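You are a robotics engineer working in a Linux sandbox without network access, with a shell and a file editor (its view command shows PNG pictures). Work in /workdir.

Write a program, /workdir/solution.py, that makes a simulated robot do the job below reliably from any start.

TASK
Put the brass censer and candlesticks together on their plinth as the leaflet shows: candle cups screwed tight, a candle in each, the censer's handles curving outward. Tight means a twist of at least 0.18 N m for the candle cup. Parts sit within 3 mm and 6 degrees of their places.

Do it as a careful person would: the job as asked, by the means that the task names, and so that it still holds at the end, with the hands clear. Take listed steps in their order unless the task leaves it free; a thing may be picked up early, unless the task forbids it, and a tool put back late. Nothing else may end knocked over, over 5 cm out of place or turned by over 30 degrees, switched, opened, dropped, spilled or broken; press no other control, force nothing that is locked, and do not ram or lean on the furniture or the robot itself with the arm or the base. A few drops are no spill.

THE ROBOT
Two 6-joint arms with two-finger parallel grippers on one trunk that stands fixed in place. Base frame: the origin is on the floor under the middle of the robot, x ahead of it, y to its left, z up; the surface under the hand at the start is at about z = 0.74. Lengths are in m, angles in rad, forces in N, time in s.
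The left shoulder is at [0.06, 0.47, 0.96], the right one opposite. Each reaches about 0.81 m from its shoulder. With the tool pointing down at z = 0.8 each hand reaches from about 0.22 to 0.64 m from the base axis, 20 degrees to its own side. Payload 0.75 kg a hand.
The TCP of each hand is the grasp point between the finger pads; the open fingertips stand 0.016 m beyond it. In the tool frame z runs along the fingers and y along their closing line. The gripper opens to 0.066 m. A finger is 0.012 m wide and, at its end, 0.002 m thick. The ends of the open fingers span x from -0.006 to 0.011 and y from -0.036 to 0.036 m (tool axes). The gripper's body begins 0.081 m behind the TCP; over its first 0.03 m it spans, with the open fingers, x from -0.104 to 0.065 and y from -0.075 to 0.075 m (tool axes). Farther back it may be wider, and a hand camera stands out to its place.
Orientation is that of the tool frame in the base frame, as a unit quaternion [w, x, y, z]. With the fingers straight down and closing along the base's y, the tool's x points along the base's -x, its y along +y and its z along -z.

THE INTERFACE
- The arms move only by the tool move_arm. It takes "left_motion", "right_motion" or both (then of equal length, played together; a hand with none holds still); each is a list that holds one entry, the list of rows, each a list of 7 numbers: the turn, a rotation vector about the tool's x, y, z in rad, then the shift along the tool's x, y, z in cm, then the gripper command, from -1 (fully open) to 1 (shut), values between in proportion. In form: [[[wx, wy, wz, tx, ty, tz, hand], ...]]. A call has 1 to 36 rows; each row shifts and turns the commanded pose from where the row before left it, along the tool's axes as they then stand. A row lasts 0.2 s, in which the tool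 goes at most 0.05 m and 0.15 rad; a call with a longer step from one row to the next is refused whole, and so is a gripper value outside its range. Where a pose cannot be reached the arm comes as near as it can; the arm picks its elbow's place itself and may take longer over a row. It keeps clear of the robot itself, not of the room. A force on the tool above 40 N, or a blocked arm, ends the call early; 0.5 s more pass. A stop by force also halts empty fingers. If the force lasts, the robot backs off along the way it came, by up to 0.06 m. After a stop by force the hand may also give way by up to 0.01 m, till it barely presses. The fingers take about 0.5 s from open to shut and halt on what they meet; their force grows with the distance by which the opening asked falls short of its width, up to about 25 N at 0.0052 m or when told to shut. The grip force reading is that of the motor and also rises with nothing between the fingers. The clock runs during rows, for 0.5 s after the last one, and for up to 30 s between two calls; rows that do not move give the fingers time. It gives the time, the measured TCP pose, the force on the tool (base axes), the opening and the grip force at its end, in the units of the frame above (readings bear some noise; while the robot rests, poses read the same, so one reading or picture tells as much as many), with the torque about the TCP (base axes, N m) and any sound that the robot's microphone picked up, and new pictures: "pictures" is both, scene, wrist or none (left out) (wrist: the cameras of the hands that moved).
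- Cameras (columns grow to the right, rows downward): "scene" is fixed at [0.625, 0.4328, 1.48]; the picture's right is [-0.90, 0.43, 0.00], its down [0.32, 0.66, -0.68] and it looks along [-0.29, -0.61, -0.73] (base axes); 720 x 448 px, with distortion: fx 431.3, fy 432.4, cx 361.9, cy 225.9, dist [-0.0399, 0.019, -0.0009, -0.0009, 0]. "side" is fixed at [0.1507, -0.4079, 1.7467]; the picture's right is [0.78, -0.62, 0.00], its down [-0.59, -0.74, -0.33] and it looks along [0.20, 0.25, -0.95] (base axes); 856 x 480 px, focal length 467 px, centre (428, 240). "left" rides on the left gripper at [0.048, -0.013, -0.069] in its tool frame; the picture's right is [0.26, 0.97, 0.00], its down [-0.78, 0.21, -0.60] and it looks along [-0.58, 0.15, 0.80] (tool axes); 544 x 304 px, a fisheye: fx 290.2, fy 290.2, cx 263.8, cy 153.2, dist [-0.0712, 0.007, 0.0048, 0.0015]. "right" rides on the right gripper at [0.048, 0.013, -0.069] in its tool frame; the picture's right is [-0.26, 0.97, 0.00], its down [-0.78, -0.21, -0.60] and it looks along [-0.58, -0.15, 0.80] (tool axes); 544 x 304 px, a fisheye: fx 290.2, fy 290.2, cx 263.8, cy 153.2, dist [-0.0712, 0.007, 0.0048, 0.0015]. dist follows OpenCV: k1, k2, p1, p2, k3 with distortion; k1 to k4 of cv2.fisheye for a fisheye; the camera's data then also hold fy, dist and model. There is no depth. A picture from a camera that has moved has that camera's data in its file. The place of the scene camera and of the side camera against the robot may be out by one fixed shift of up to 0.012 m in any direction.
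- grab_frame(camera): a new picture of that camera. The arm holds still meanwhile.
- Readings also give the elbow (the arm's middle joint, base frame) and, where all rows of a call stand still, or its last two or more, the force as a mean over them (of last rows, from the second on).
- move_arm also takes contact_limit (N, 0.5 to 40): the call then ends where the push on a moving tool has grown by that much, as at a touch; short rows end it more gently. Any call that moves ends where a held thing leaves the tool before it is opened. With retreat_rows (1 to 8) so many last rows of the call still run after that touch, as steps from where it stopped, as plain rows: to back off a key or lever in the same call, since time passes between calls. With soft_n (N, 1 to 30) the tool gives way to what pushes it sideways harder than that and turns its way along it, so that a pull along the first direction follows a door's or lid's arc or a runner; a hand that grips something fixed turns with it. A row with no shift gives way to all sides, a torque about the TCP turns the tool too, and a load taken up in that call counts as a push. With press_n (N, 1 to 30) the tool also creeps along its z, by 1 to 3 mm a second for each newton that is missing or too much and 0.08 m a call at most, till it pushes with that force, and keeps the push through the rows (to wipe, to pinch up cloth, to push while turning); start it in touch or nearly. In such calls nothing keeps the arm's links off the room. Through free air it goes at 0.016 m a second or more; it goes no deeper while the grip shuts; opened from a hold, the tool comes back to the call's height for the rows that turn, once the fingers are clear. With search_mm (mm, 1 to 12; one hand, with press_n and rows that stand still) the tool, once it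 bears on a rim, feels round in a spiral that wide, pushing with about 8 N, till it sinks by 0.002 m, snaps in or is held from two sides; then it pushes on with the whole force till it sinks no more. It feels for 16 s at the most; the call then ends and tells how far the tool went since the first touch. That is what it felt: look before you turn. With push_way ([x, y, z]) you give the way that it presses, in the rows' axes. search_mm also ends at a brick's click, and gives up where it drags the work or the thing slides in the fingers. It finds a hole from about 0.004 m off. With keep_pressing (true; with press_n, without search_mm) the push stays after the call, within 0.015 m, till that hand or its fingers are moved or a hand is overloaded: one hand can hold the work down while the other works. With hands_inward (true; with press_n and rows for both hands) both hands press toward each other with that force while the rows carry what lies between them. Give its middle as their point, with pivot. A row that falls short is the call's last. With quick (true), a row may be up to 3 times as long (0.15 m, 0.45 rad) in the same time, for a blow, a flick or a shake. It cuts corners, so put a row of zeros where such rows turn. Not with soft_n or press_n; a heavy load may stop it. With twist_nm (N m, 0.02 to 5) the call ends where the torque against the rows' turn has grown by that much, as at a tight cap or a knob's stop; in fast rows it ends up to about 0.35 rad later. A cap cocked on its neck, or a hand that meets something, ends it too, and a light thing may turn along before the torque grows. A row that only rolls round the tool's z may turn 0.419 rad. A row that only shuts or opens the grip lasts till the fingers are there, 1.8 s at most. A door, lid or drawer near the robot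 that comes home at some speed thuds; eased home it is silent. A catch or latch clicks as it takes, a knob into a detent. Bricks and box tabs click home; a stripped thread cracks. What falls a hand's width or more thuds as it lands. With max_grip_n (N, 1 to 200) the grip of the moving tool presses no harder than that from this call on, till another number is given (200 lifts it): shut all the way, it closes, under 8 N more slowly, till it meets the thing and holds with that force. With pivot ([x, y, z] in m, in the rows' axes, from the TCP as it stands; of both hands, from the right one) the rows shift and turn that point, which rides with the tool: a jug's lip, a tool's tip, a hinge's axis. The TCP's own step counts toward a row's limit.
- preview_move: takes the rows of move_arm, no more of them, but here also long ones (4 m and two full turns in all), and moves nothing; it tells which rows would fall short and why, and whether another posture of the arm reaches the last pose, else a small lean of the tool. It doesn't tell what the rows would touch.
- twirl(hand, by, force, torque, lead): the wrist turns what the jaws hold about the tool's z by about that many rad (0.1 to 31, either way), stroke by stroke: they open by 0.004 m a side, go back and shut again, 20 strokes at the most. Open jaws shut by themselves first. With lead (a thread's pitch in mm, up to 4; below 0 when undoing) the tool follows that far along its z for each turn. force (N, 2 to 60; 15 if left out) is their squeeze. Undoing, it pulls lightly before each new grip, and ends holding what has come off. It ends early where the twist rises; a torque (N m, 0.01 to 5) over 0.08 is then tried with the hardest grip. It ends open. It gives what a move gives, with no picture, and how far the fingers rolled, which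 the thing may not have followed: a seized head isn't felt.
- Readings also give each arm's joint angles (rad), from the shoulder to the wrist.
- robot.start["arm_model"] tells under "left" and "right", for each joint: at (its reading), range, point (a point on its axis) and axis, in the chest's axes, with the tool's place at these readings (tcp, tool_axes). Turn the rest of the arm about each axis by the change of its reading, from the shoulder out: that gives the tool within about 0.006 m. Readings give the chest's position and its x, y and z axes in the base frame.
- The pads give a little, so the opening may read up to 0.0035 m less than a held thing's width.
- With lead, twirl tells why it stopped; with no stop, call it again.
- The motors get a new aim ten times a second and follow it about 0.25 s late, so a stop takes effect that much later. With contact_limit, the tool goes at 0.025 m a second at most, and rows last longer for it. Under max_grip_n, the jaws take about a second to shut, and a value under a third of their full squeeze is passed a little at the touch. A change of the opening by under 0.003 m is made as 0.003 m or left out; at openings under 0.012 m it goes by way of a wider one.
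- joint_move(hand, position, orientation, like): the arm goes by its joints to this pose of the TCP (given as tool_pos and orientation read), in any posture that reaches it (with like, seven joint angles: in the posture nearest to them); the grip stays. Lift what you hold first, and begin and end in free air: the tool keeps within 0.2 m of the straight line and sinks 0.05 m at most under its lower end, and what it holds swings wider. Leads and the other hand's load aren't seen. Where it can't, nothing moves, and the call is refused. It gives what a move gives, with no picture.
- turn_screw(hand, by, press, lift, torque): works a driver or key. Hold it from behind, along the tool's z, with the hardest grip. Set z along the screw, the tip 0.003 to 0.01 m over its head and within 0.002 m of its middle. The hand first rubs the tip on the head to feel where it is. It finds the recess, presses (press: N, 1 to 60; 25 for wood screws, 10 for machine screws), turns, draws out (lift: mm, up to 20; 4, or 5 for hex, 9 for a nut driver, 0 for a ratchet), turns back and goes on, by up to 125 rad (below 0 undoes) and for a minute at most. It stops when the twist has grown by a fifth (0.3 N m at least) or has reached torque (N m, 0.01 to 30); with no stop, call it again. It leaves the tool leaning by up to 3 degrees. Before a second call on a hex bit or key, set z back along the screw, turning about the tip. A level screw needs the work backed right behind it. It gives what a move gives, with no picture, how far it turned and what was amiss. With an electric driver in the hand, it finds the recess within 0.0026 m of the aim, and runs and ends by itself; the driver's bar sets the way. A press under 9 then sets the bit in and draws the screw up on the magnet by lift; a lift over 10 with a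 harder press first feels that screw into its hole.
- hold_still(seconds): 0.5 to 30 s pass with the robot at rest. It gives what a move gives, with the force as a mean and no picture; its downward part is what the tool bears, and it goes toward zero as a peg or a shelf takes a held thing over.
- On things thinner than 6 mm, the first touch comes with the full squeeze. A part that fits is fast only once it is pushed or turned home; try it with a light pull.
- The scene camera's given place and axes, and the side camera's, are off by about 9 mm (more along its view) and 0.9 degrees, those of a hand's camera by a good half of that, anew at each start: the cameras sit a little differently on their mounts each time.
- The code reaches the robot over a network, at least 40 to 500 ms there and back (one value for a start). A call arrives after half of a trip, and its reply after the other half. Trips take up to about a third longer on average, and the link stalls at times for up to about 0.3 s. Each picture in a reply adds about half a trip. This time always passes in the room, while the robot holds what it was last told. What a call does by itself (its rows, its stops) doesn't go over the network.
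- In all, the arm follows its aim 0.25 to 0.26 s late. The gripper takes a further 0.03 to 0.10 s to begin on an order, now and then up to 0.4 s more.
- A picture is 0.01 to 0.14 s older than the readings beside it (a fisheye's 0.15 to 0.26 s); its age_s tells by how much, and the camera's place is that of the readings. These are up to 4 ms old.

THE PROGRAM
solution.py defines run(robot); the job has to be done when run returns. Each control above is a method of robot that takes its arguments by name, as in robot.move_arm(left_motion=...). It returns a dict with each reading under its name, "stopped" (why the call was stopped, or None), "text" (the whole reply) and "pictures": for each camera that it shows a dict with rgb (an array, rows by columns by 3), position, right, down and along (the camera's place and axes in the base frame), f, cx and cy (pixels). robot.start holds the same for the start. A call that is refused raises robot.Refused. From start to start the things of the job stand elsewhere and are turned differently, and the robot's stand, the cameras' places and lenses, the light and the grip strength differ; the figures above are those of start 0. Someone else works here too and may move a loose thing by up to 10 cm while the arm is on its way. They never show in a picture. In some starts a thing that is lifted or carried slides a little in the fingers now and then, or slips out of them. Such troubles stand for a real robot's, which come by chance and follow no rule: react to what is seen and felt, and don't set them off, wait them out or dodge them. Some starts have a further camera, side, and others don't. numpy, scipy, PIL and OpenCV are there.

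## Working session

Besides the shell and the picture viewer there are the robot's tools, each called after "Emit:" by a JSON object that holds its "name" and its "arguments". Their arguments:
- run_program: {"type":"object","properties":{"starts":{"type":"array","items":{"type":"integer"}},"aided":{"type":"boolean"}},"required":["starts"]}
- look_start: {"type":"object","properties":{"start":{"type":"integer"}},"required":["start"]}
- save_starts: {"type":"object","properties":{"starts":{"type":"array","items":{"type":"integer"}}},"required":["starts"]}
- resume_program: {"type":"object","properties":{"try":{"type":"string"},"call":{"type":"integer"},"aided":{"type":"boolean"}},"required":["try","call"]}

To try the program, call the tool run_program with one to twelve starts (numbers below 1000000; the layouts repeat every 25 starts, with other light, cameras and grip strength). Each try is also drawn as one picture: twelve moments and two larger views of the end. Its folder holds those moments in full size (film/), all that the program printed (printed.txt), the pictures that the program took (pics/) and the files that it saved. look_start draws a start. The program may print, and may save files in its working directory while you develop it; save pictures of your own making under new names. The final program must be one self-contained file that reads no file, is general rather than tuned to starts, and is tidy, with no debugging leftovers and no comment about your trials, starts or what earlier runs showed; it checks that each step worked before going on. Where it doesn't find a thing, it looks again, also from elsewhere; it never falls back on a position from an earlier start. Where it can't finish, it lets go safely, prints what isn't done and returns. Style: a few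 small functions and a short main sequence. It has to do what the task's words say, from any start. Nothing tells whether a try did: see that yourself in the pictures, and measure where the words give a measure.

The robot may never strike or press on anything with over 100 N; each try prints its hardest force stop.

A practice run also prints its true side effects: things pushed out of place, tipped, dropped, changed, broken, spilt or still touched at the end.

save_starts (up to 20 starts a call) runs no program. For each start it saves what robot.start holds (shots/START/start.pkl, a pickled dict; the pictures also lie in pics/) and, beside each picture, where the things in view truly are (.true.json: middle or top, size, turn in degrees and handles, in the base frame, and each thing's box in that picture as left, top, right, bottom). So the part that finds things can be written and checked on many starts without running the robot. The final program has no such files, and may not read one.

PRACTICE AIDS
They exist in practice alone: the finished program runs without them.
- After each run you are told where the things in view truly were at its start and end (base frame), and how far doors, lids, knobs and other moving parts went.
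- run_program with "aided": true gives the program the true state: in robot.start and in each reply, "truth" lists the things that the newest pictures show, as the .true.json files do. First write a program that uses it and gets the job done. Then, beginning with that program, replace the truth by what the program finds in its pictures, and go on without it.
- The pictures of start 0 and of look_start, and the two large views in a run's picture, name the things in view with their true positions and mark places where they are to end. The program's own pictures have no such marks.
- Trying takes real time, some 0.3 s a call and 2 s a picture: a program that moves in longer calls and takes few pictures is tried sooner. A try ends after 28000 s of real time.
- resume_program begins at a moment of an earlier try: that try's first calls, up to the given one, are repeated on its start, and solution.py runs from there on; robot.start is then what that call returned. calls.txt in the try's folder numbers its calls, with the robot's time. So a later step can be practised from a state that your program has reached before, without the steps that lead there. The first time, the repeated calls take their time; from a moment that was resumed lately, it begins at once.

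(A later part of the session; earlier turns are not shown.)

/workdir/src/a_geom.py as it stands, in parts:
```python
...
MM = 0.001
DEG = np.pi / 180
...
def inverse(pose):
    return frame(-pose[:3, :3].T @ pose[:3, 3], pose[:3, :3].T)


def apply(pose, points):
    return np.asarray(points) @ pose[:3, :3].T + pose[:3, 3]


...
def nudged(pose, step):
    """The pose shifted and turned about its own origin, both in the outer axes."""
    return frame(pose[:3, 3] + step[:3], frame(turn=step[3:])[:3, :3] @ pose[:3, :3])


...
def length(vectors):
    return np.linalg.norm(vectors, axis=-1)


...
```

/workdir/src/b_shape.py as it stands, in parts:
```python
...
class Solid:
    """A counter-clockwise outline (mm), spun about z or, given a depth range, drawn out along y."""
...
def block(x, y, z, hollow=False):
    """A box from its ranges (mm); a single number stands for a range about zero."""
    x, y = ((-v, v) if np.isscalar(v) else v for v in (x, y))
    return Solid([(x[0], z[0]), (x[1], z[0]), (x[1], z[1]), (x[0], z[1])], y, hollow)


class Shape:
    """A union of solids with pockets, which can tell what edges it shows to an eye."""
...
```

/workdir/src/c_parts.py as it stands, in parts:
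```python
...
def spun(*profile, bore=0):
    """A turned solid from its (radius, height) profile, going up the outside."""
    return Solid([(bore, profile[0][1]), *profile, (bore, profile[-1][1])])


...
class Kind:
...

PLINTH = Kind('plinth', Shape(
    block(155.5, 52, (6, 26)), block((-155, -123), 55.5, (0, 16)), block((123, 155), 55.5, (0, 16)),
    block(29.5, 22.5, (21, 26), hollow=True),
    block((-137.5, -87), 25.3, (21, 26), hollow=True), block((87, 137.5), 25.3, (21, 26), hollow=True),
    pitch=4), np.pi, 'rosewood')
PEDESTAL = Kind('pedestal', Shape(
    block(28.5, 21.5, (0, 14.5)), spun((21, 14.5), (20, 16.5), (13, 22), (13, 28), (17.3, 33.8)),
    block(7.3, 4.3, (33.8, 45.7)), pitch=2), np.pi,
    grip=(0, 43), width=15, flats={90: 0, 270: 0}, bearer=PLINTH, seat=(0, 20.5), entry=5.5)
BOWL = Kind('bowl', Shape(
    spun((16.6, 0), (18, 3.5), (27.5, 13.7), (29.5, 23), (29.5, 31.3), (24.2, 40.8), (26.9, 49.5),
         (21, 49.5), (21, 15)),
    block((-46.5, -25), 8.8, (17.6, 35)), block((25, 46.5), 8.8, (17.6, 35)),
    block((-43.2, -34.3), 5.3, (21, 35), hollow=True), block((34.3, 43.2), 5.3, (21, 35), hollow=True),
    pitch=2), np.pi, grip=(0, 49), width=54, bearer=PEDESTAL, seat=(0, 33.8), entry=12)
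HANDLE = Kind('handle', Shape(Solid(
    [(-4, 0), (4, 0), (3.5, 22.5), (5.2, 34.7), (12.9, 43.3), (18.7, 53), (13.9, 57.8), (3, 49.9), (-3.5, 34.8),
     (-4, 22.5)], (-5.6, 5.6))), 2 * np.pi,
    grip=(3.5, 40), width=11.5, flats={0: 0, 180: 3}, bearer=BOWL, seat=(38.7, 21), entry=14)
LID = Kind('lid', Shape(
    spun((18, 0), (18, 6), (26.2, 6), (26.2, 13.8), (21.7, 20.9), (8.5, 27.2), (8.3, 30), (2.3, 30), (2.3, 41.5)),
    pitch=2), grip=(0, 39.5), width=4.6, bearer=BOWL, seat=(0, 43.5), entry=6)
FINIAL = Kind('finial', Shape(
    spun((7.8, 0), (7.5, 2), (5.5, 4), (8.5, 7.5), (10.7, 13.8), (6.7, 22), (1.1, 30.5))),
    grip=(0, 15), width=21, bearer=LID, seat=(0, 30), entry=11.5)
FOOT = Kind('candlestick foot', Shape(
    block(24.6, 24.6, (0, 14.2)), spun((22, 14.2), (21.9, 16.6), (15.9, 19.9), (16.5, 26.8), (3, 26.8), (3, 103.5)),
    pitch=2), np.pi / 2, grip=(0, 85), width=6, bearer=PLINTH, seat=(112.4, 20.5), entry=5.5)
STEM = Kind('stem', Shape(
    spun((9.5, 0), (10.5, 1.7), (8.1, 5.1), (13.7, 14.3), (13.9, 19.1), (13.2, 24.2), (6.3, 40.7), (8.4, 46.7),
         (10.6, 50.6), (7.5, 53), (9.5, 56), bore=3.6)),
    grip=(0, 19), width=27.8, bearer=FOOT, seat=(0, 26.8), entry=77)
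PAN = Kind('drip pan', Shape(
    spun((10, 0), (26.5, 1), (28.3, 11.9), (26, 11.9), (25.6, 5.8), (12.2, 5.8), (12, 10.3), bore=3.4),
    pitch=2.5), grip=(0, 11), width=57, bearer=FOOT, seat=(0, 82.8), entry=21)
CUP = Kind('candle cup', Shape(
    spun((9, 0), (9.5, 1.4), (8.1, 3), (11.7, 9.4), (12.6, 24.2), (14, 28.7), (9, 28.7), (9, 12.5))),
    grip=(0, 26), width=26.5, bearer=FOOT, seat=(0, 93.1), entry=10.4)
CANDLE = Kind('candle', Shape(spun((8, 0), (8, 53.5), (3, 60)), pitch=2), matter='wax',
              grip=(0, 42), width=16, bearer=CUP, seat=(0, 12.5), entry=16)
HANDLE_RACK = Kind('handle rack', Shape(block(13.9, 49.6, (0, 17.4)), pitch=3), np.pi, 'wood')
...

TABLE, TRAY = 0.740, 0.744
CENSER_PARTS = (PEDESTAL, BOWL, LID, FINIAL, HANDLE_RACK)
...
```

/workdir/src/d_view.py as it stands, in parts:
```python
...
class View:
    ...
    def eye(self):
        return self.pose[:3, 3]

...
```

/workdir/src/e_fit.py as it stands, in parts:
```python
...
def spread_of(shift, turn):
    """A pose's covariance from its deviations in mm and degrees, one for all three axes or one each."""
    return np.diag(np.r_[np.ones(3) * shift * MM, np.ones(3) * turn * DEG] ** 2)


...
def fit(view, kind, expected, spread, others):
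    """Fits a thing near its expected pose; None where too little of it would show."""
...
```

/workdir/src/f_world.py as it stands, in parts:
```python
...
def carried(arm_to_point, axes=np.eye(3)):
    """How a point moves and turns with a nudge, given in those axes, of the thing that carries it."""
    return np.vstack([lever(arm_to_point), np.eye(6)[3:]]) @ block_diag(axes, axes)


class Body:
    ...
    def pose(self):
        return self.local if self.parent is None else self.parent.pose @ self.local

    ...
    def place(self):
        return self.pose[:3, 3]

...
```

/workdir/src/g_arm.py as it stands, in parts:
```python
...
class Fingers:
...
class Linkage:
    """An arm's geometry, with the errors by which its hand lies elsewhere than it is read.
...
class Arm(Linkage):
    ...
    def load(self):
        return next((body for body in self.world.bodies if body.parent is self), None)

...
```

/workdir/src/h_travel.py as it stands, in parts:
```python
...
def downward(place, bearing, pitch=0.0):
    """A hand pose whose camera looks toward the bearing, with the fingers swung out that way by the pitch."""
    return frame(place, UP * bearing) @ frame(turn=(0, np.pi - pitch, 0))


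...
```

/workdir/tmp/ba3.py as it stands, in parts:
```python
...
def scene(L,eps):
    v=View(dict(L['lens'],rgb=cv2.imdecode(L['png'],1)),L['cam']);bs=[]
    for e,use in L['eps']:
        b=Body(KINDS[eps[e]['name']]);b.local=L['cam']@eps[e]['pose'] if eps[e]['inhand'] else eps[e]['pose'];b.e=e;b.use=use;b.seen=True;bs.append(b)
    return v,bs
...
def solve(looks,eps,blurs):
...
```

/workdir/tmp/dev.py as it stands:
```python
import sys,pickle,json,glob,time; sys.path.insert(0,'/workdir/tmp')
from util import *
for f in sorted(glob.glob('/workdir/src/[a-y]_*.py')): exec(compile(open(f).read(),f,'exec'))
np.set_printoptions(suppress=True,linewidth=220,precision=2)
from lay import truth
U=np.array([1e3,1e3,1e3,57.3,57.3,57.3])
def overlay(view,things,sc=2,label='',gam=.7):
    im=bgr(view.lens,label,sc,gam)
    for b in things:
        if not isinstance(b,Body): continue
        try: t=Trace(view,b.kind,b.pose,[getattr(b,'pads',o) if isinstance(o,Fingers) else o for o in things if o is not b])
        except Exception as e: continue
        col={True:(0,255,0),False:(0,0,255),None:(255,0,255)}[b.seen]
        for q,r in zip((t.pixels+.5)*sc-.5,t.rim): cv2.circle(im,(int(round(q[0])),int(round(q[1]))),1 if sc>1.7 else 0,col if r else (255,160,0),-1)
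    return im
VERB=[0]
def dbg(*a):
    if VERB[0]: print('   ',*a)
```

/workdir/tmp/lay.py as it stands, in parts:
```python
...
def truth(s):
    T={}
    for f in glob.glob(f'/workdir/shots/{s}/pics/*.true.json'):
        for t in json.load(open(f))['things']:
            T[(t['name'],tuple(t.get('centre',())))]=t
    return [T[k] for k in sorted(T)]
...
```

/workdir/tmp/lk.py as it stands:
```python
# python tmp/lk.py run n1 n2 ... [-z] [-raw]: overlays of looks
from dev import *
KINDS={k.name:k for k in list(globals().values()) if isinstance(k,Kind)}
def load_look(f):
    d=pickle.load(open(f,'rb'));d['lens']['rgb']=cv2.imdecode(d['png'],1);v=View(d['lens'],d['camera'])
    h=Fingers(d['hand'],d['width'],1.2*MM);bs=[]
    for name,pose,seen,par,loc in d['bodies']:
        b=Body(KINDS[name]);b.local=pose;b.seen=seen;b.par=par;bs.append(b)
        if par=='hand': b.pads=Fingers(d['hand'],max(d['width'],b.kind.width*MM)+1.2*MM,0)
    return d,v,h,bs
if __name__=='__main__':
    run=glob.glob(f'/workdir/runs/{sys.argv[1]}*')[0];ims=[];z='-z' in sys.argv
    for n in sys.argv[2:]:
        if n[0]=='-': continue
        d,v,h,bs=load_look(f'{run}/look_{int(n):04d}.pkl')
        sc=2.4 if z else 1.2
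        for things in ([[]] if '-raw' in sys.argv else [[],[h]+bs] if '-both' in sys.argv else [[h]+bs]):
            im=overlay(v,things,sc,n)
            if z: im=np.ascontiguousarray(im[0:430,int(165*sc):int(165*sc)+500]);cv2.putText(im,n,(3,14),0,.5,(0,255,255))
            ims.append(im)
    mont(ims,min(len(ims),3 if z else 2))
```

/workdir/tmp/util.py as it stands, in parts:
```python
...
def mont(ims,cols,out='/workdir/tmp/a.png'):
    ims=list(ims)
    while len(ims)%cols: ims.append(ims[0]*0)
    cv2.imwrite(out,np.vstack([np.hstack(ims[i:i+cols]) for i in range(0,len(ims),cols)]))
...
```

View /workdir/tmp/a.png

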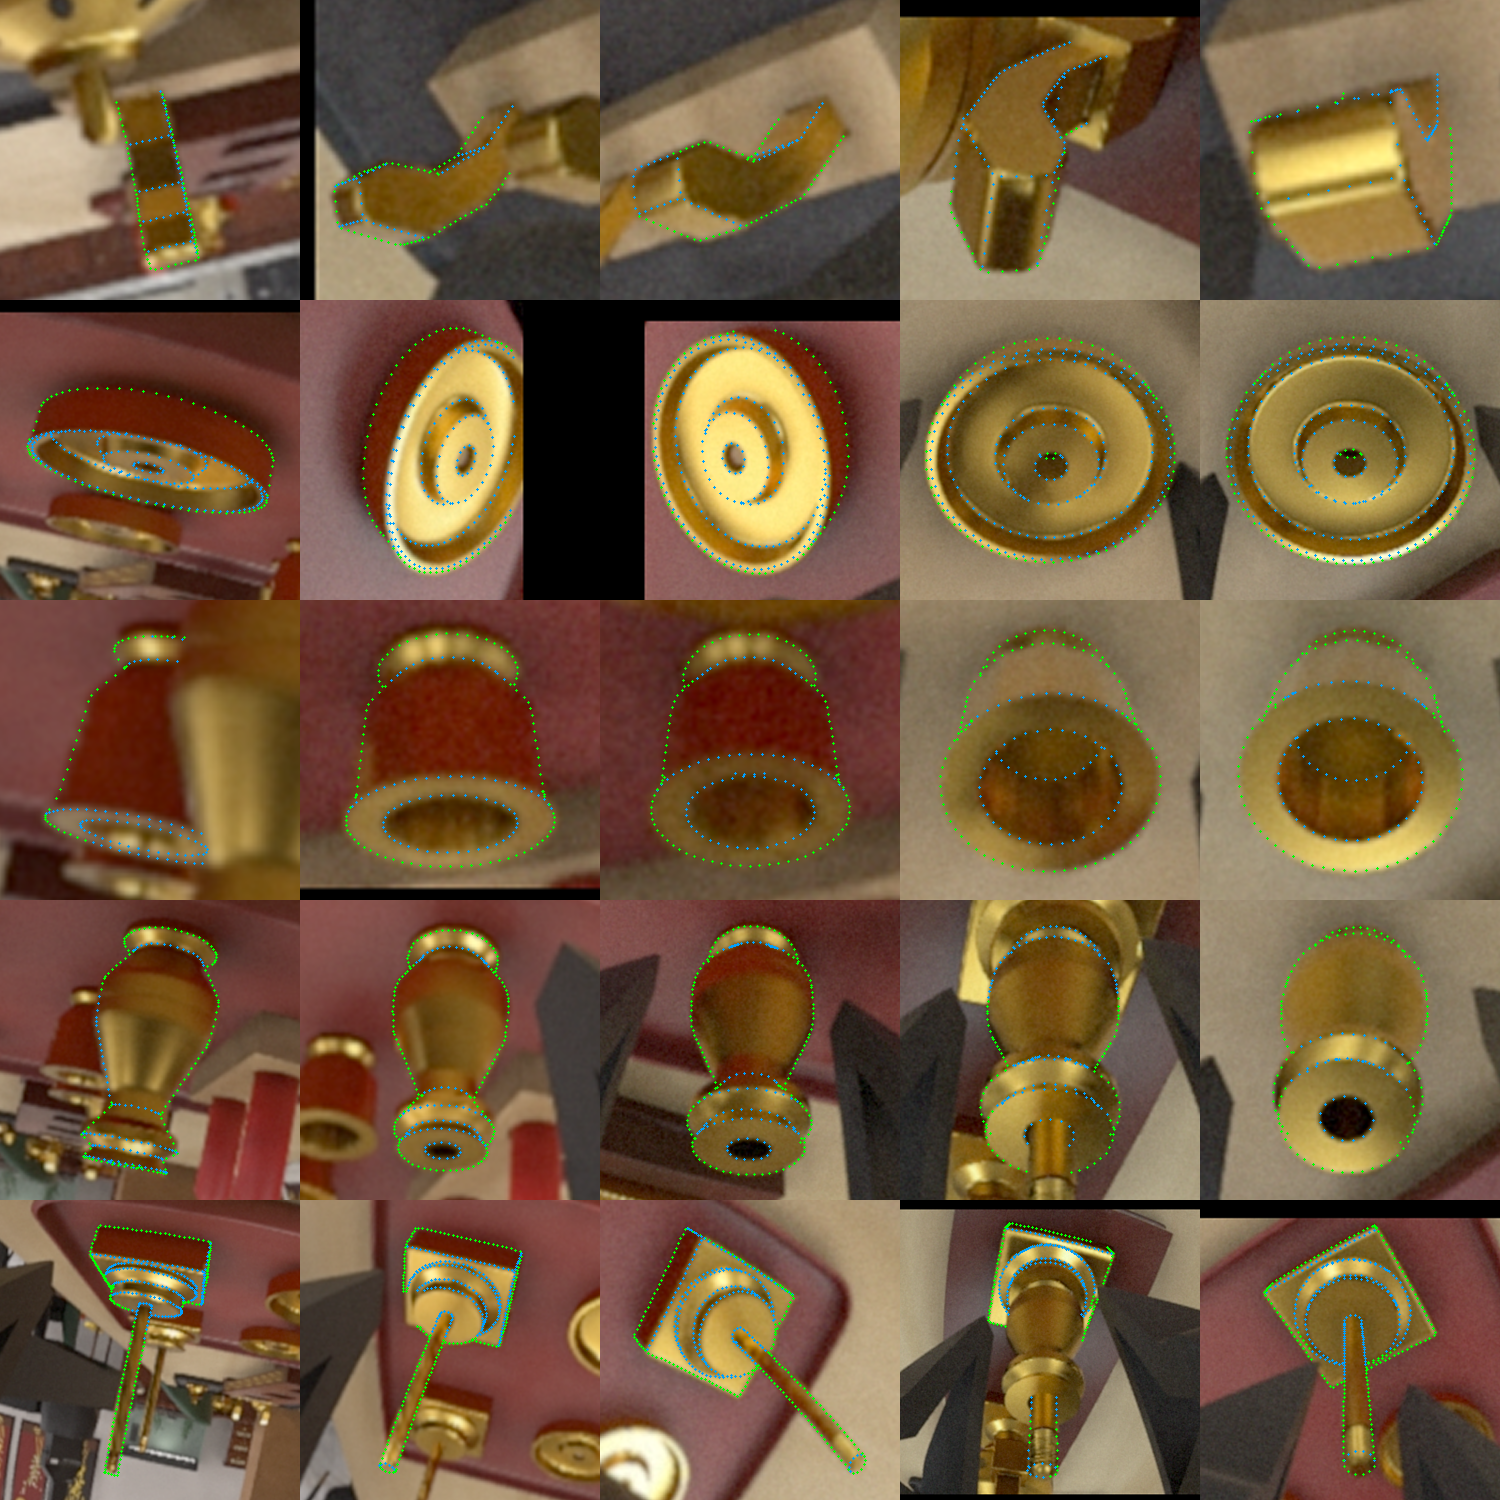

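```bash
cd /workdir; python - <<'E'
s=open('src/c_parts.py').read()
a=s.index("PLINTH = Kind(");b=s.index("TABLE, TRAY")
new='''PLINTH = Kind('plinth', Shape(
    block(155.4, 52, (4.8, 26)), block((-156.3, -119.2), 55.9, (0, 10)), block((119.2, 156.3), 55.9, (0, 10)),
    block(29.8, 22.6, (20, 26), hollow=True),
    block((-137.8, -86.9), 25.6, (20, 26), hollow=True), block((86.9, 137.8), 25.6, (20, 26), hollow=True),
    pitch=4), np.pi, 'rosewood')
PEDESTAL = Kind('pedestal', Shape(
    block(28.6, 22, (0, 13.8)), spun((19.3, 13.8), (19.3, 17.3), (12.7, 22.1), (13.1, 27.3), (17.4, 33.8)),
    block(7.6, 4.4, (33.8, 46.2)), pitch=2), np.pi,
    grip=(0, 43), width=15, flats={90: 0, 270: 0}, bearer=PLINTH, seat=(0, 20), entry=6)
BOWL = Kind('bowl', Shape(
    spun((16.4, 0), (17.9, 3.3), (29.6, 15.6), (30, 23.2), (30, 32.6), (24.8, 41.8), (27.2, 50), (21.5, 50),
         (19.3, 18.3)),
    block((-47, -25), 8.9, (18.1, 35.6)), block((25, 47), 8.9, (18.1, 35.6)),
    block((-43.6, -34.9), 5.2, (20.5, 35.6), hollow=True), block((34.9, 43.6), 5.2, (20.5, 35.6), hollow=True),
    pitch=2), np.pi, grip=(0, 49), width=54, bearer=PEDESTAL, seat=(0, 34), entry=12)
HANDLE = Kind('handle', Shape(Solid(
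    [(-4.1, 0), (3.9, 0), (3.1, 26.6), (7.5, 38.9), (16.7, 46.6), (19.6, 53.6), (14.7, 58), (3, 50), (-3.8, 33.8),
     (-4.2, 22)], (-5.6, 5.6))), 2 * np.pi,
    grip=(3.5, 40), width=11.5, flats={0: 0, 180: 3}, bearer=BOWL, seat=(39.2, 20.5), entry=15)
LID = Kind('lid', Shape(
    spun((18.4, 0), (18.1, 6), (26.1, 6), (26.4, 15.3), (21.9, 22.4), (9.3, 28.2), (9.3, 30.6), (2.4, 30.6),
         (2.4, 42.2)), pitch=2), grip=(0, 39.5), width=4.6, bearer=BOWL, seat=(0, 44), entry=6)
FINIAL = Kind('finial', Shape(
    spun((8.7, 0), (8.5, 2.3), (7.4, 6.7), (8.5, 8.3), (11.2, 14.4), (7.5, 23.1), (0.3, 32.2))),
    grip=(0, 15), width=21, bearer=LID, seat=(0, 31), entry=11)
FOOT = Kind('candlestick foot', Shape(
    block(24.6, 24.6, (0, 14)), spun((21.5, 14), (21.9, 16.9), (16.8, 20.5), (16.9, 26.2), (3, 26.2), (3, 104.2)),
    pitch=2), np.pi / 2, grip=(0, 85), width=6, bearer=PLINTH, seat=(112.3, 20), entry=6)
STEM = Kind('stem', Shape(
    spun((8, 0), (11.4, 2.4), (8.7, 5.3), (13.8, 14.3), (13.8, 19.4), (13.2, 24.7), (5.6, 43.3), (8.4, 47.3),
         (10.9, 51.1), (8, 53), (9.5, 55.9), bore=3.7)),
    grip=(0, 19), width=27.8, bearer=FOOT, seat=(0, 27), entry=77)
PAN = Kind('drip pan', Shape(
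    spun((10, 0), (28.7, 2.4), (29.1, 12), (27, 12), (25, 6.5), (13.3, 6.4), (11.1, 9.9), bore=3.7),
    pitch=2.5), grip=(0, 11), width=57, bearer=FOOT, seat=(0, 83), entry=21)
CUP = Kind('candle cup', Shape(
    spun((8, 0), (10.5, 2), (8.2, 4.6), (12.1, 10.2), (13.1, 25.1), (14.3, 28.6), (9.2, 28.6), (8.3, 14.9))),
    grip=(0, 26), width=25.5, bearer=FOOT, seat=(0, 93), entry=11)
CANDLE = Kind('candle', Shape(spun((7.9, 0), (7.9, 52.4), (1.3, 60.2)), pitch=2), matter='wax',
              grip=(0, 42), width=16, bearer=CUP, seat=(0, 14.9), entry=14)
HANDLE_RACK = Kind('handle rack', Shape(block(14, 50.2, (0, 17.6)), pitch=3), np.pi, 'wood')
CANDLE_RACK = Kind('candle rack', Shape(block(15.1, 50.1, (0, 14.2)), pitch=3), np.pi, 'wood')

'''
open('src/c_parts.py','w').write(s[:a]+new+s[b:])
E
cd tmp; cat > bias.py <<'E'
from ba3 import *
looks,eps,PS=pickle.load(open('/workdir/tmp/ba3.pkl','rb'))
R={}
for L in looks:
    if L['file'].startswith('old'): continue
    v,bs=scene(L,eps)
    for b in bs:
        E=eps[b.e]
        if b.use and not E['inhand'] and E['z'] and length(b.place-v.eye)<.22:
            f=fit(v,b.kind,b.pose,spread_of(np.array([2,2,3]),np.array([.3,.3,1])),[Fingers(L['cam']@L['hand'],L['width'],1.2*MM)]+[o for o in bs if o is not b])
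            if f and f.met>.55: R.setdefault((b.kind.name,round(E['z'],3)),[]).append(np.r_[(f.pose[:3,3]-b.place)*1000,f.met*100,f.border*100])
for k in sorted(R):
    a=np.array(R[k]);print(k,len(a),'z med %.1f sd %.1f  xy rms %.1f  met %d (%d) border %d (%d)'%(np.median(a[:,2]),a[:,2].std(),np.sqrt((a[:,:2]**2).sum(1).mean()),np.median(a[:,3]),np.percentile(a[:,3],5),np.median(a[:,4]),np.percentile(a[:,4],5)))
print([(E['name'][-4:],round(E['pose'][2,3]*1000,1)) for E in eps if not E['inhand'] and not E['z'] and E['name'][-3:] in('cup',)])
E
python bias.py
```

```text
('bowl', 0.744) 13 z med -0.0 sd 0.8  xy rms 0.5  met 74 (70) border 89 (81)
('bowl', 0.794) 34 z med -0.2 sd 1.0  xy rms 0.5  met 75 (69) border 90 (73)
('candle', 0.747) 16 z med 0.0 sd 0.5  xy rms 0.7  met 76 (71) border 68 (47)
('candle cup', 0.74) 6 z med 0.3 sd 0.4  xy rms 0.4  met 68 (65) border 64 (63)
('candle cup', 0.744) 33 z med -0.3 sd 0.5  xy rms 0.6  met 71 (62) border 78 (59)
('candle rack', 0.744) 18 z med -0.1 sd 0.4  xy rms 0.3  met 74 (61) border 97 (92)
('candlestick foot', 0.74) 6 z med -0.2 sd 0.6  xy rms 0.3  met 72 (69) border 92 (90)
('candlestick foot', 0.744) 6 z med 1.0 sd 0.2  xy rms 0.2  met 72 (68) border 92 (86)
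('candlestick foot', 0.76) 41 z med 0.2 sd 1.2  xy rms 0.3  met 77 (65) border 90 (73)
('drip pan', 0.74) 12 z med -0.3 sd 0.2  xy rms 0.2  met 75 (72) border 87 (76)
('drip pan', 0.744) 37 z med -0.8 sd 1.3  xy rms 0.9  met 70 (62) border 93 (77)
('drip pan', 0.843) 32 z med -0.4 sd 0.5  xy rms 0.2  met 76 (71) border 98 (94)
('finial', 0.744) 4 z med 0.3 sd 0.9  xy rms 0.5  met 70 (64) border 82 (76)
('finial', 0.869) 11 z med 2.1 sd 2.4  xy rms 2.7  met 76 (71) border 83 (65)
('handle', 0.747) 24 z med 0.6 sd 1.2  xy rms 0.8  met 79 (71) border 93 (57)
('handle', 0.815) 23 z med 0.3 sd 1.0  xy rms 0.6  met 79 (69) border 98 (92)
('handle rack', 0.744) 34 z med 0.0 sd 0.3  xy rms 0.3  met 81 (67) border 95 (80)
('lid', 0.744) 15 z med -1.2 sd 1.1  xy rms 1.2  met 67 (61) border 89 (80)
('lid', 0.838) 33 z med -0.0 sd 0.8  xy rms 0.8  met 71 (63) border 74 (30)
('pedestal', 0.744) 8 z med 0.6 sd 0.9  xy rms 0.7  met 72 (71) border 88 (72)
('pedestal', 0.76) 19 z med 1.2 sd 4.0  xy rms 0.9  met 78 (71) border 86 (68)
('plinth', 0.74) 34 z med 0.2 sd 0.6  xy rms 0.4  met 83 (79) border 90 (77)
('stem', 0.74) 12 z med -0.2 sd 0.7  xy rms 0.5  met 74 (67) border 92 (67)
('stem', 0.744) 9 z med 0.1 sd 0.7  xy rms 0.3  met 71 (67) border 82 (69)
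('stem', 0.787) 4 z med -0.0 sd 0.2  xy rms 0.4  met 66 (65) border 80 (55)
[(' cup', np.float64(864.3))]
```

```bash
cd /workdir/tmp; cat > t.py <<'E'
from dev import *
class R: pass
for s in range(25):
    T=truth(s);p=[t for t in T if 'plinth' in t['name']][0];c=np.array(p['centre'][:2]);a=p['yaw']*DEG;u=np.array([np.cos(a),np.sin(a)])
    sh=np.array([.06,-.47]);d=sorted(length(c+k*.112*u-sh) for k in(-1,1));dl=sorted(length(c+k*.112*u-sh*[1,-1]) for k in(-1,1))
    far=max(length(np.array(t['centre'][:2])-sh) for t in T if 'censer' in t['name'] or 'finial' in t['name']);near=min(length(np.array(t['centre'][:2])-sh) for t in T if 'censer' in t['name'] or 'finial' in t['name'])
    L=[length(np.array(t['centre'][:2])-sh*[1,-1]) for t in T if 'cand' in t['name'] or 'pan' in t['name']]
    print(s,c,p['yaw'],'recess',np.round(d,3),'left',round(dl[0],3),'censer parts %.2f %.2f'%(near,far),'sticks %.2f %.2f'%(min(L),max(L)))
st=pickle.load(open('/workdir/shots/0/start.pkl','rb'));a=Linkage(st,'right');print(a.low,a.high,np.array(st['arm_model']['right']['range']).tolist())
for z in (.77,.85,.89,.92,.95):
    print(z,[(r,round(a.solve(downward((.06+r*.7,-.47+r*.714,z),0))[0][2],2),round(a.solve(downward((.06+r*.7,-.47+r*.714,z),0))[1]*1000)) for r in (.54,.56,.57,.58,.59)])
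E
python t.py | sed 's/np.float64//g'
```

```text
0 [ 0.45 -0.19] -100.0 recess [0.41 0.57] left 0.689 censer parts 0.27 0.42 sticks 0.39 0.61
1 [ 0.43 -0.26] 134.0 recess [0.41 0.46] left 0.712 censer parts 0.22 0.44 sticks 0.42 0.63
2 [ 0.44 -0.2 ] -98.0 recess [0.4  0.55] left 0.682 censer parts 0.24 0.44 sticks 0.40 0.62
3 [ 0.42 -0.19] -79.0 recess [0.42 0.52] left 0.648 censer parts 0.30 0.45 sticks 0.44 0.66
4 [ 0.46 -0.18] -28.0 recess [0.45 0.55] left 0.671 censer parts 0.26 0.47 sticks 0.40 0.62
5 [ 0.4  -0.21] -57.0 recess [0.44 0.46] left 0.647 censer parts 0.22 0.42 sticks 0.37 0.59
6 [ 0.38 -0.18] 77.0 recess [0.34 0.53] left 0.641 censer parts 0.26 0.46 sticks 0.39 0.61
7 [ 0.44 -0.26] 83.0 recess [0.38 0.5 ] left 0.735 censer parts 0.22 0.42 sticks 0.42 0.63
8 [ 0.42 -0.26] -45.0 recess [0.4  0.46] left 0.709 censer parts 0.22 0.41 sticks 0.42 0.63
9 [ 0.42 -0.19] -132.0 recess [0.34 0.56] left 0.725 censer parts 0.28 0.42 sticks 0.39 0.61
10 [ 0.52 -0.24] 4.0 recess [0.41 0.62] left 0.799 censer parts 0.31 0.49 sticks 0.44 0.66
11 [ 0.35 -0.25] 84.0 recess [0.29 0.44] left 0.682 censer parts 0.22 0.42 sticks 0.42 0.63
12 [ 0.48 -0.21] -71.0 recess [0.48 0.53] left 0.692 censer parts 0.26 0.48 sticks 0.39 0.62
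13 [ 0.43 -0.17] -10.0 recess [0.41 0.56] left 0.678 censer parts 0.24 0.44 sticks 0.40 0.62
14 [ 0.47 -0.21] -149.0 recess [0.37 0.59] left 0.802 censer parts 0.27 0.44 sticks 0.40 0.62
15 [ 0.44 -0.19] 98.0 recess [0.43 0.53] left 0.657 censer parts 0.27 0.45 sticks 0.39 0.61
16 [ 0.44 -0.2 ] 147.0 recess [0.44 0.52] left 0.668 censer parts 0.27 0.44 sticks 0.40 0.62
17 [ 0.42 -0.21] 52.0 recess [0.34 0.56] left 0.734 censer parts 0.26 0.45 sticks 0.40 0.62
18 [ 0.42 -0.23] -37.0 recess [0.41 0.48] left 0.69 censer parts 0.22 0.44 sticks 0.42 0.63
19 [ 0.34 -0.19] -91.0 recess [0.33 0.48] left 0.613 censer parts 0.25 0.47 sticks 0.40 0.62
20 [ 0.44 -0.26] 105.0 recess [0.42 0.47] left 0.711 censer parts 0.22 0.40 sticks 0.42 0.63
21 [ 0.47 -0.2 ] -44.0 recess [0.48 0.53] left 0.676 censer parts 0.25 0.46 sticks 0.40 0.62
22 [ 0.36 -0.19] -75.0 recess [0.38 0.47] left 0.618 censer parts 0.27 0.45 sticks 0.39 0.61
23 [ 0.46 -0.22] 7.0 recess [0.37 0.57] left 0.763 censer parts 0.22 0.40 sticks 0.40 0.62
24 [ 0.47 -0.21] -42.0 recess [0.47 0.53] left 0.684 censer parts 0.24 0.41 sticks 0.39 0.62
[-2.97 -1.74  0.33 -2.97  0.3  -2.97] [2.97 1.14 3.03 2.97 2.12 2.97] [[-3.05433, 3.05433], [-1.81514, 1.22173], [0.0, 0.0], [0.03491, 3.10669], [-3.05433, 3.05433], [-1.8326, 2.19911], [-3.05433, 3.05433]]
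0.77 [(0.54, (1.14), 0), (0.56, (0.98), 0), (0.57, (0.89), 0), (0.58, (0.78), 0), (0.59, (0.65), 0)]
0.85 [(0.54, (1.08), 0), (0.56, (0.92), 0), (0.57, (0.82), 0), (0.58, (0.7), 0), (0.59, (0.54), 0)]
0.89 [(0.54, (1.02), 0), (0.56, (0.84), 0), (0.57, (0.73), 0), (0.58, (0.59), 0), (0.59, (0.35), 0)]
0.92 [(0.54, (0.95), 0), (0.56, (0.76), 0), (0.57, (0.63), 0), (0.58, (0.43), 0), (0.59, (0.33), 6)]
0.95 [(0.54, (0.86), 0), (0.56, (0.64), 0), (0.57, (0.46), 0), (0.58, (0.33), 5), (0.59, (0.33), 90)]
```

```bash
cd /workdir/tmp; cat > slide.py <<'E'
from ba3 import *
looks,eps,PS=pickle.load(open('/workdir/tmp/ba3.pkl','rb'))
R={};cases={'none':np.zeros(6),'z2':[0,0,2,0,0,0],'z5':[0,0,5,0,0,0],'x1.5':[1.5,0,0,0,0,0],'x4':[-4,0,0,0,0,0],'r4':[0,0,0,0,4,0],'r10':[0,0,0,0,-10,0]}
for L in looks[::2]:
    if L['file'].startswith('old'): continue
    v,bs=scene(L,eps);H=L['cam']@L['hand']
    for b in bs:
        if eps[b.e]['inhand']:
            others=[Fingers(H,max(L['width'],b.kind.width*MM)+1.2*MM,0)]+[o for o in bs if o is not b]
            piv=apply(b.pose,np.array([b.kind.grip[0],0,b.kind.grip[1]])*MM);C=carried(b.place-piv,H[:3,:3])
            tight=C@spread_of(.3,.35)@C.T;wide=tight+C@spread_of(np.array([2.5,.2,4]),np.array([.3,5,.3]))@C.T
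            for c,d in cases.items():
                p=nudged(b.pose,-C@(np.array(d)/U));a=fit(v,b.kind,p,tight,others);w=fit(v,b.kind,p,wide,others)
                if a and w: R.setdefault((b.kind.name,c),[]).append([a.met,w.met-a.met,length((a.pose[:3,3]-b.place)[:2])*1e3,length((w.pose[:3,3]-b.place)[:2])*1e3,abs(a.pose[2,3]-b.place[2])*1e3,abs(w.pose[2,3]-b.place[2])*1e3])
for k in sorted({k[0] for k in R}):
    print(k,len(R[k,'none']),'met',np.percentile(np.array(R[k,'none'])[:,0],[0,50]))
    for c in cases:
        a=np.array(R[k,c]);print('   %5s gain %s  tight xy %.1f z %.1f | wide xy %.1f (max %.1f) z %.1f (max %.1f)'%(c,np.percentile(a[:,1],[0,50,100]),np.median(a[:,2]),np.median(a[:,4]),np.median(a[:,3]),a[:,3].max(),np.median(a[:,5]),a[:,5].max()))
E
python slide.py
```

```text
bowl 7 met [0.72 0.75]
    none gain [0.   0.   0.01]  tight xy 0.1 z 0.1 | wide xy 0.2 (max 0.7) z 0.1 (max 0.3)
      z2 gain [0.   0.   0.01]  tight xy 0.3 z 0.6 | wide xy 0.2 (max 0.7) z 0.1 (max 0.3)
      z5 gain [0.01 0.16 0.22]  tight xy 1.1 z 1.9 | wide xy 0.3 (max 0.8) z 0.1 (max 0.3)
    x1.5 gain [-0.01  0.    0.01]  tight xy 0.2 z 0.1 | wide xy 0.2 (max 0.7) z 0.1 (max 0.3)
      x4 gain [0.44 0.48 0.53]  tight xy 2.4 z 0.2 | wide xy 0.3 (max 0.6) z 0.1 (max 0.2)
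      r4 gain [0.02 0.03 0.04]  tight xy 0.9 z 0.3 | wide xy 0.2 (max 0.7) z 0.1 (max 0.3)
     r10 gain [0.4  0.47 0.48]  tight xy 8.7 z 0.5 | wide xy 0.3 (max 0.5) z 0.1 (max 0.2)
candle cup 17 met [0.62 0.7 ]
    none gain [-0.    0.    0.04]  tight xy 0.3 z 0.2 | wide xy 0.5 (max 2.6) z 0.5 (max 1.2)
      z2 gain [-0.    0.    0.03]  tight xy 0.6 z 1.1 | wide xy 0.6 (max 2.6) z 0.4 (max 1.2)
      z5 gain [0.01 0.05 0.39]  tight xy 1.3 z 2.9 | wide xy 0.5 (max 2.6) z 0.5 (max 1.2)
    x1.5 gain [-0.01  0.    0.14]  tight xy 0.3 z 0.3 | wide xy 0.6 (max 12.1) z 0.5 (max 4.7)
      x4 gain [0.17 0.34 0.48]  tight xy 4.7 z 0.5 | wide xy 0.5 (max 2.6) z 0.5 (max 1.3)
      r4 gain [-0.    0.03  0.14]  tight xy 1.1 z 0.3 | wide xy 0.5 (max 2.6) z 0.5 (max 1.2)
     r10 gain [0.04 0.17 0.28]  tight xy 3.6 z 0.4 | wide xy 0.5 (max 2.6) z 0.5 (max 1.2)
candlestick foot 12 met [0.65 0.7 ]
    none gain [0.   0.   0.02]  tight xy 0.2 z 0.0 | wide xy 0.3 (max 0.9) z 0.3 (max 2.7)
      z2 gain [-0.01  0.    0.02]  tight xy 0.5 z 1.7 | wide xy 0.3 (max 0.9) z 0.6 (max 2.7)
      z5 gain [0.   0.02 0.06]  tight xy 1.2 z 4.4 | wide xy 0.3 (max 1.1) z 1.2 (max 2.8)
    x1.5 gain [-0.    0.    0.03]  tight xy 0.2 z 0.2 | wide xy 0.3 (max 0.9) z 0.5 (max 2.6)
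      x4 gain [-0.01  0.01  0.03]  tight xy 0.3 z 0.2 | wide xy 0.3 (max 0.7) z 0.7 (max 2.6)
      r4 gain [-0.    0.01  0.06]  tight xy 0.6 z 0.4 | wide xy 0.3 (max 0.8) z 0.5 (max 2.6)
     r10 gain [0.44 0.49 0.53]  tight xy 14.1 z 0.4 | wide xy 0.3 (max 0.9) z 0.7 (max 2.7)
drip pan 19 met [0.6  0.73]
    none gain [-0.01  0.    0.02]  tight xy 0.1 z 0.1 | wide xy 0.2 (max 1.0) z 0.2 (max 1.4)
      z2 gain [-0.    0.01  0.02]  tight xy 0.4 z 0.7 | wide xy 0.2 (max 1.0) z 0.2 (max 1.4)
      z5 gain [0.04 0.11 0.33]  tight xy 1.0 z 3.0 | wide xy 0.2 (max 1.0) z 0.3 (max 1.4)
    x1.5 gain [-0.01  0.    0.02]  tight xy 0.1 z 0.1 | wide xy 0.2 (max 1.0) z 0.3 (max 1.4)
      x4 gain [0.27 0.32 0.46]  tight xy 2.8 z 0.4 | wide xy 0.2 (max 1.0) z 0.2 (max 1.4)
      r4 gain [-0.    0.02  0.07]  tight xy 0.4 z 0.5 | wide xy 0.2 (max 1.0) z 0.2 (max 1.4)
     r10 gain [0.12 0.2  0.25]  tight xy 1.7 z 0.4 | wide xy 0.2 (max 1.0) z 0.2 (max 1.4)
finial 3 met [0.7 0.7]
    none gain [-0.01 -0.    0.01]  tight xy 0.1 z 0.1 | wide xy 0.5 (max 1.1) z 0.9 (max 0.9)
      z2 gain [0.   0.   0.02]  tight xy 0.5 z 1.5 | wide xy 1.2 (max 2.2) z 0.6 (max 0.9)
      z5 gain [0.03 0.03 0.05]  tight xy 1.3 z 3.3 | wide xy 0.6 (max 2.3) z 0.5 (max 1.2)
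    x1.5 gain [0.   0.01 0.02]  tight xy 0.2 z 0.3 | wide xy 0.5 (max 1.3) z 0.4 (max 1.1)
      x4 gain [0.32 0.34 0.49]  tight xy 3.8 z 0.3 | wide xy 0.7 (max 1.0) z 0.7 (max 1.2)
      r4 gain [-0.    0.    0.02]  tight xy 1.1 z 0.1 | wide xy 1.2 (max 1.7) z 0.6 (max 1.0)
     r10 gain [0.03 0.07 0.14]  tight xy 2.6 z 0.6 | wide xy 0.2 (max 2.2) z 0.3 (max 0.5)
handle 4 met [0.7  0.75]
    none gain [-0.03  0.01  0.04]  tight xy 0.4 z 0.1 | wide xy 2.3 (max 5.2) z 2.1 (max 3.9)
      z2 gain [-0.    0.01  0.01]  tight xy 0.8 z 1.7 | wide xy 2.0 (max 5.0) z 3.1 (max 4.0)
      z5 gain [-0.    0.06  0.27]  tight xy 1.5 z 4.7 | wide xy 2.2 (max 5.0) z 3.8 (max 5.7)
    x1.5 gain [-0.03  0.02  0.02]  tight xy 0.5 z 0.4 | wide xy 1.8 (max 5.0) z 2.2 (max 3.5)
      x4 gain [0.13 0.2  0.4 ]  tight xy 3.2 z 0.2 | wide xy 3.0 (max 4.9) z 3.8 (max 5.7)
      r4 gain [-0.03  0.03  0.05]  tight xy 2.8 z 0.4 | wide xy 1.8 (max 4.9) z 4.0 (max 5.4)
     r10 gain [0.13 0.14 0.22]  tight xy 7.1 z 1.1 | wide xy 1.6 (max 6.8) z 2.6 (max 5.4)
lid 3 met [0.67 0.74]
    none gain [0.   0.01 0.02]  tight xy 0.3 z 0.2 | wide xy 0.3 (max 0.4) z 0.5 (max 0.7)
      z2 gain [0.   0.01 0.01]  tight xy 0.5 z 1.3 | wide xy 0.2 (max 0.3) z 0.5 (max 0.6)
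      z5 gain [0.   0.06 0.06]  tight xy 1.0 z 3.8 | wide xy 0.3 (max 0.4) z 0.4 (max 0.7)
    x1.5 gain [-0.01  0.    0.01]  tight xy 0.2 z 0.1 | wide xy 0.3 (max 0.4) z 0.5 (max 0.6)
      x4 gain [-0.01  0.12  0.26]  tight xy 3.0 z 0.2 | wide xy 0.3 (max 1.3) z 0.7 (max 1.5)
      r4 gain [0.02 0.04 0.06]  tight xy 1.7 z 0.3 | wide xy 0.2 (max 0.3) z 0.4 (max 0.6)
     r10 gain [0.1  0.27 0.45]  tight xy 5.4 z 0.2 | wide xy 0.3 (max 4.1) z 0.6 (max 2.1)
pedestal 8 met [0.68 0.73]
    none gain [-0.01  0.    0.01]  tight xy 0.4 z 0.1 | wide xy 0.5 (max 0.6) z 0.1 (max 1.3)
      z2 gain [0.   0.01 0.02]  tight xy 0.6 z 1.2 | wide xy 0.5 (max 0.6) z 0.1 (max 1.2)
      z5 gain [0.03 0.04 0.09]  tight xy 1.1 z 2.9 | wide xy 0.6 (max 0.6) z 0.1 (max 1.3)
    x1.5 gain [-0.01  0.    0.01]  tight xy 0.4 z 0.3 | wide xy 0.5 (max 0.7) z 0.1 (max 1.3)
      x4 gain [0.15 0.25 0.37]  tight xy 3.1 z 0.2 | wide xy 0.5 (max 3.4) z 0.1 (max 2.9)
      r4 gain [-0.01  0.02  0.07]  tight xy 2.3 z 0.5 | wide xy 0.6 (max 2.0) z 0.1 (max 3.1)
     r10 gain [0.15 0.26 0.31]  tight xy 6.1 z 0.2 | wide xy 0.6 (max 1.9) z 0.4 (max 1.6)
stem 17 met [0.62 0.65]
    none gain [-0.01  0.    0.01]  tight xy 0.2 z 0.2 | wide xy 0.3 (max 0.9) z 0.4 (max 1.0)
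      z2 gain [-0.01  0.    0.01]  tight xy 0.4 z 0.5 | wide xy 0.3 (max 0.9) z 0.3 (max 1.0)
      z5 gain [0.21 0.34 0.4 ]  tight xy 1.6 z 4.9 | wide xy 0.3 (max 0.9) z 0.3 (max 2.5)
    x1.5 gain [-0.    0.    0.02]  tight xy 0.3 z 0.5 | wide xy 0.3 (max 0.9) z 0.4 (max 1.0)
      x4 gain [0.15 0.28 0.35]  tight xy 2.4 z 0.2 | wide xy 0.3 (max 0.9) z 0.4 (max 1.0)
      r4 gain [0.04 0.09 0.19]  tight xy 0.6 z 0.7 | wide xy 0.3 (max 0.9) z 0.4 (max 1.0)
     r10 gain [0.04 0.24 0.33]  tight xy 3.0 z 0.4 | wide xy 0.3 (max 2.2) z 0.4 (max 2.5)
```

```bash
cd /workdir/tmp; python - <<'E'
s=open('slide.py').read()
s=s.replace("R={};","def ev(f,S):\n    A=np.eye(6)+f.info@S;return .5*(f.told@S@np.linalg.solve(A,f.told)-np.linalg.slogdet(A)[1])\nR={};")
s=s.replace("[a.met,w.met-a.met,","[a.met,ev(w,wide)-ev(w,tight),").replace("looks[::2]","looks").replace("[0,50,100]))","[0,50,100]))").replace("np.percentile(a[:,1],[0,50,100])","np.percentile(a[:,1],[0,25,50,90,100]).round()").replace(",'x4':[-4,0,0,0,0,0]","").replace(",'r10':[0,0,0,0,-10,0]","")
open('slide2.py','w').write(s)
E
python slide2.py | cut -c1-45
```

```text
bowl 13 met [0.72 0.75]
    none gain [-8. -8. -7. -6. -6.]  tight xy
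      z2 gain [ 6.  8.  8. 13. 13.]  tight xy
      z5 gain [ 89.  94.  95. 104. 107.]  tig
    x1.5 gain [3. 4. 4. 6. 7.]  tight xy 0.2 
      r4 gain [36. 40. 45. 52. 66.]  tight xy
candle cup 34 met [0.6 0.7]
    none gain [-7. -6. -5. 44. 59.]  tight xy
      z2 gain [-1.  1.  7. 59. 72.]  tight xy
      z5 gain [ 41.  57.  66. 125. 135.]  tig
    x1.5 gain [  3.   5.   8.  70. 718.]  tig
      r4 gain [ -4.  27.  36. 181. 214.]  tig
candlestick foot 24 met [0.65 0.7 ]
    none gain [-7. -6. -3. 11. 18.]  tight xy
      z2 gain [-5. -1.  2. 16. 18.]  tight xy
      z5 gain [ 3. 19. 33. 68. 76.]  tight xy
    x1.5 gain [-1.  1.  4. 16. 22.]  tight xy
      r4 gain [14. 40. 45. 58. 75.]  tight xy
drip pan 39 met [0.58 0.73]
    none gain [-7. -7. -7. 12. 34.]  tight xy
      z2 gain [ 3.  7.  8. 16. 23.]  tight xy
      z5 gain [ 45.  86.  90. 105. 115.]  tig
    x1.5 gain [ 2.  5.  5. 13. 39.]  tight xy
      r4 gain [-1. 31. 33. 38. 86.]  tight xy
finial 6 met [0.6 0.7]
    none gain [-6. -4.  2. 27. 33.]  tight xy
      z2 gain [ 0.  6. 24. 44. 53.]  tight xy
      z5 gain [ 36.  55.  75. 174. 188.]  tig
    x1.5 gain [ 4.  9. 12. 45. 60.]  tight xy
      r4 gain [-4. -4. -2.  1.  2.]  tight xy
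handle 8 met [0.7  0.75]
    none gain [ -7.  -1.  13. 125. 261.]  tig
      z2 gain [ -0.   9.  36. 106. 171.]  tig
      z5 gain [ 28.  39.  50. 117. 198.]  tig
    x1.5 gain [  3.  14.  19. 117. 157.]  tig
      r4 gain [ 7. 16. 24. 63. 73.]  tight xy
lid 7 met [0.67 0.71]
    none gain [-6. -5. -4. 22. 58.]  tight xy
      z2 gain [-0.  5.  6. 39. 79.]  tight xy
      z5 gain [ 32.  41.  47. 102. 160.]  tig
    x1.5 gain [ 6.  6.  9. 37. 72.]  tight xy
      r4 gain [ 2. 15. 18. 30. 41.]  tight xy
pedestal 16 met [0.68 0.73]
    none gain [-7. -7. -5. -4.  3.]  tight xy
      z2 gain [ 1.  4.  6.  9. 21.]  tight xy
      z5 gain [54. 58. 67. 81. 90.]  tight xy
    x1.5 gain [ 2.  4.  6. 10. 76.]  tight xy
      r4 gain [12. 26. 28. 52. 73.]  tight xy
stem 33 met [0.62 0.66]
    none gain [-7. -6. -6. -3. -1.]  tight xy
      z2 gain [-4. 13. 14. 17. 20.]  tight xy
      z5 gain [ 56.  96.  99. 107. 114.]  tig
    x1.5 gain [ 1.  3.  6. 11. 18.]  tight xy
      r4 gain [37. 55. 61. 75. 85.]  tight xy
```

```bash
cd /workdir/tmp; cat > t.py <<'E'
from ba3 import *
looks,eps,PS=pickle.load(open('/workdir/tmp/ba3.pkl','rb'))
ims=[]
for L in looks:
    if L['file'].startswith('old'): continue
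    v,bs=scene(L,eps);H=L['cam']@L['hand']
    for b in bs:
        if eps[b.e]['inhand'] and b.kind is HANDLE:
            b.pads=Fingers(H,max(L['width'],b.kind.width*MM)+1.2*MM,0)
            print(L['file'],(inverse(H)@b.pose)[:3,3]*1000,L['width'])
            for th in ([],[b.pads,b]):
                ims.append(np.ascontiguousarray(overlay(v,th,3,'')[0:480,640:1000]))
mont([ims[i] for i in (0,2,6,10,1,3,7,11)],4)
E
python t.py
```

```text
/workdir/runs/014_start0/look_0189.pkl [ 5.96 -2.09 54.16] 0.011
/workdir/runs/014_start0/look_0191.pkl [ 5.96 -2.09 54.16] 0.011
/workdir/runs/014_start0/look_0196.pkl [ 5.96 -2.09 54.16] 0.011
/workdir/runs/014_start0/look_0198.pkl [ 5.96 -2.09 54.16] 0.011
/workdir/runs/014_start0/look_0200.pkl [ 5.96 -2.09 54.16] 0.011
/workdir/runs/014_start0/look_0202.pkl [ 5.96 -2.09 54.16] 0.011
/workdir/runs/014_start0/look_0217.pkl [ 5.96 -2.09 54.16] 0.011
/workdir/runs/014_start0/look_0233.pkl [-0.84  1.33 48.91] 0.011
/workdir/runs/016_start0/look_0235.pkl [ 4.64 -0.69 52.01] 0.011
```

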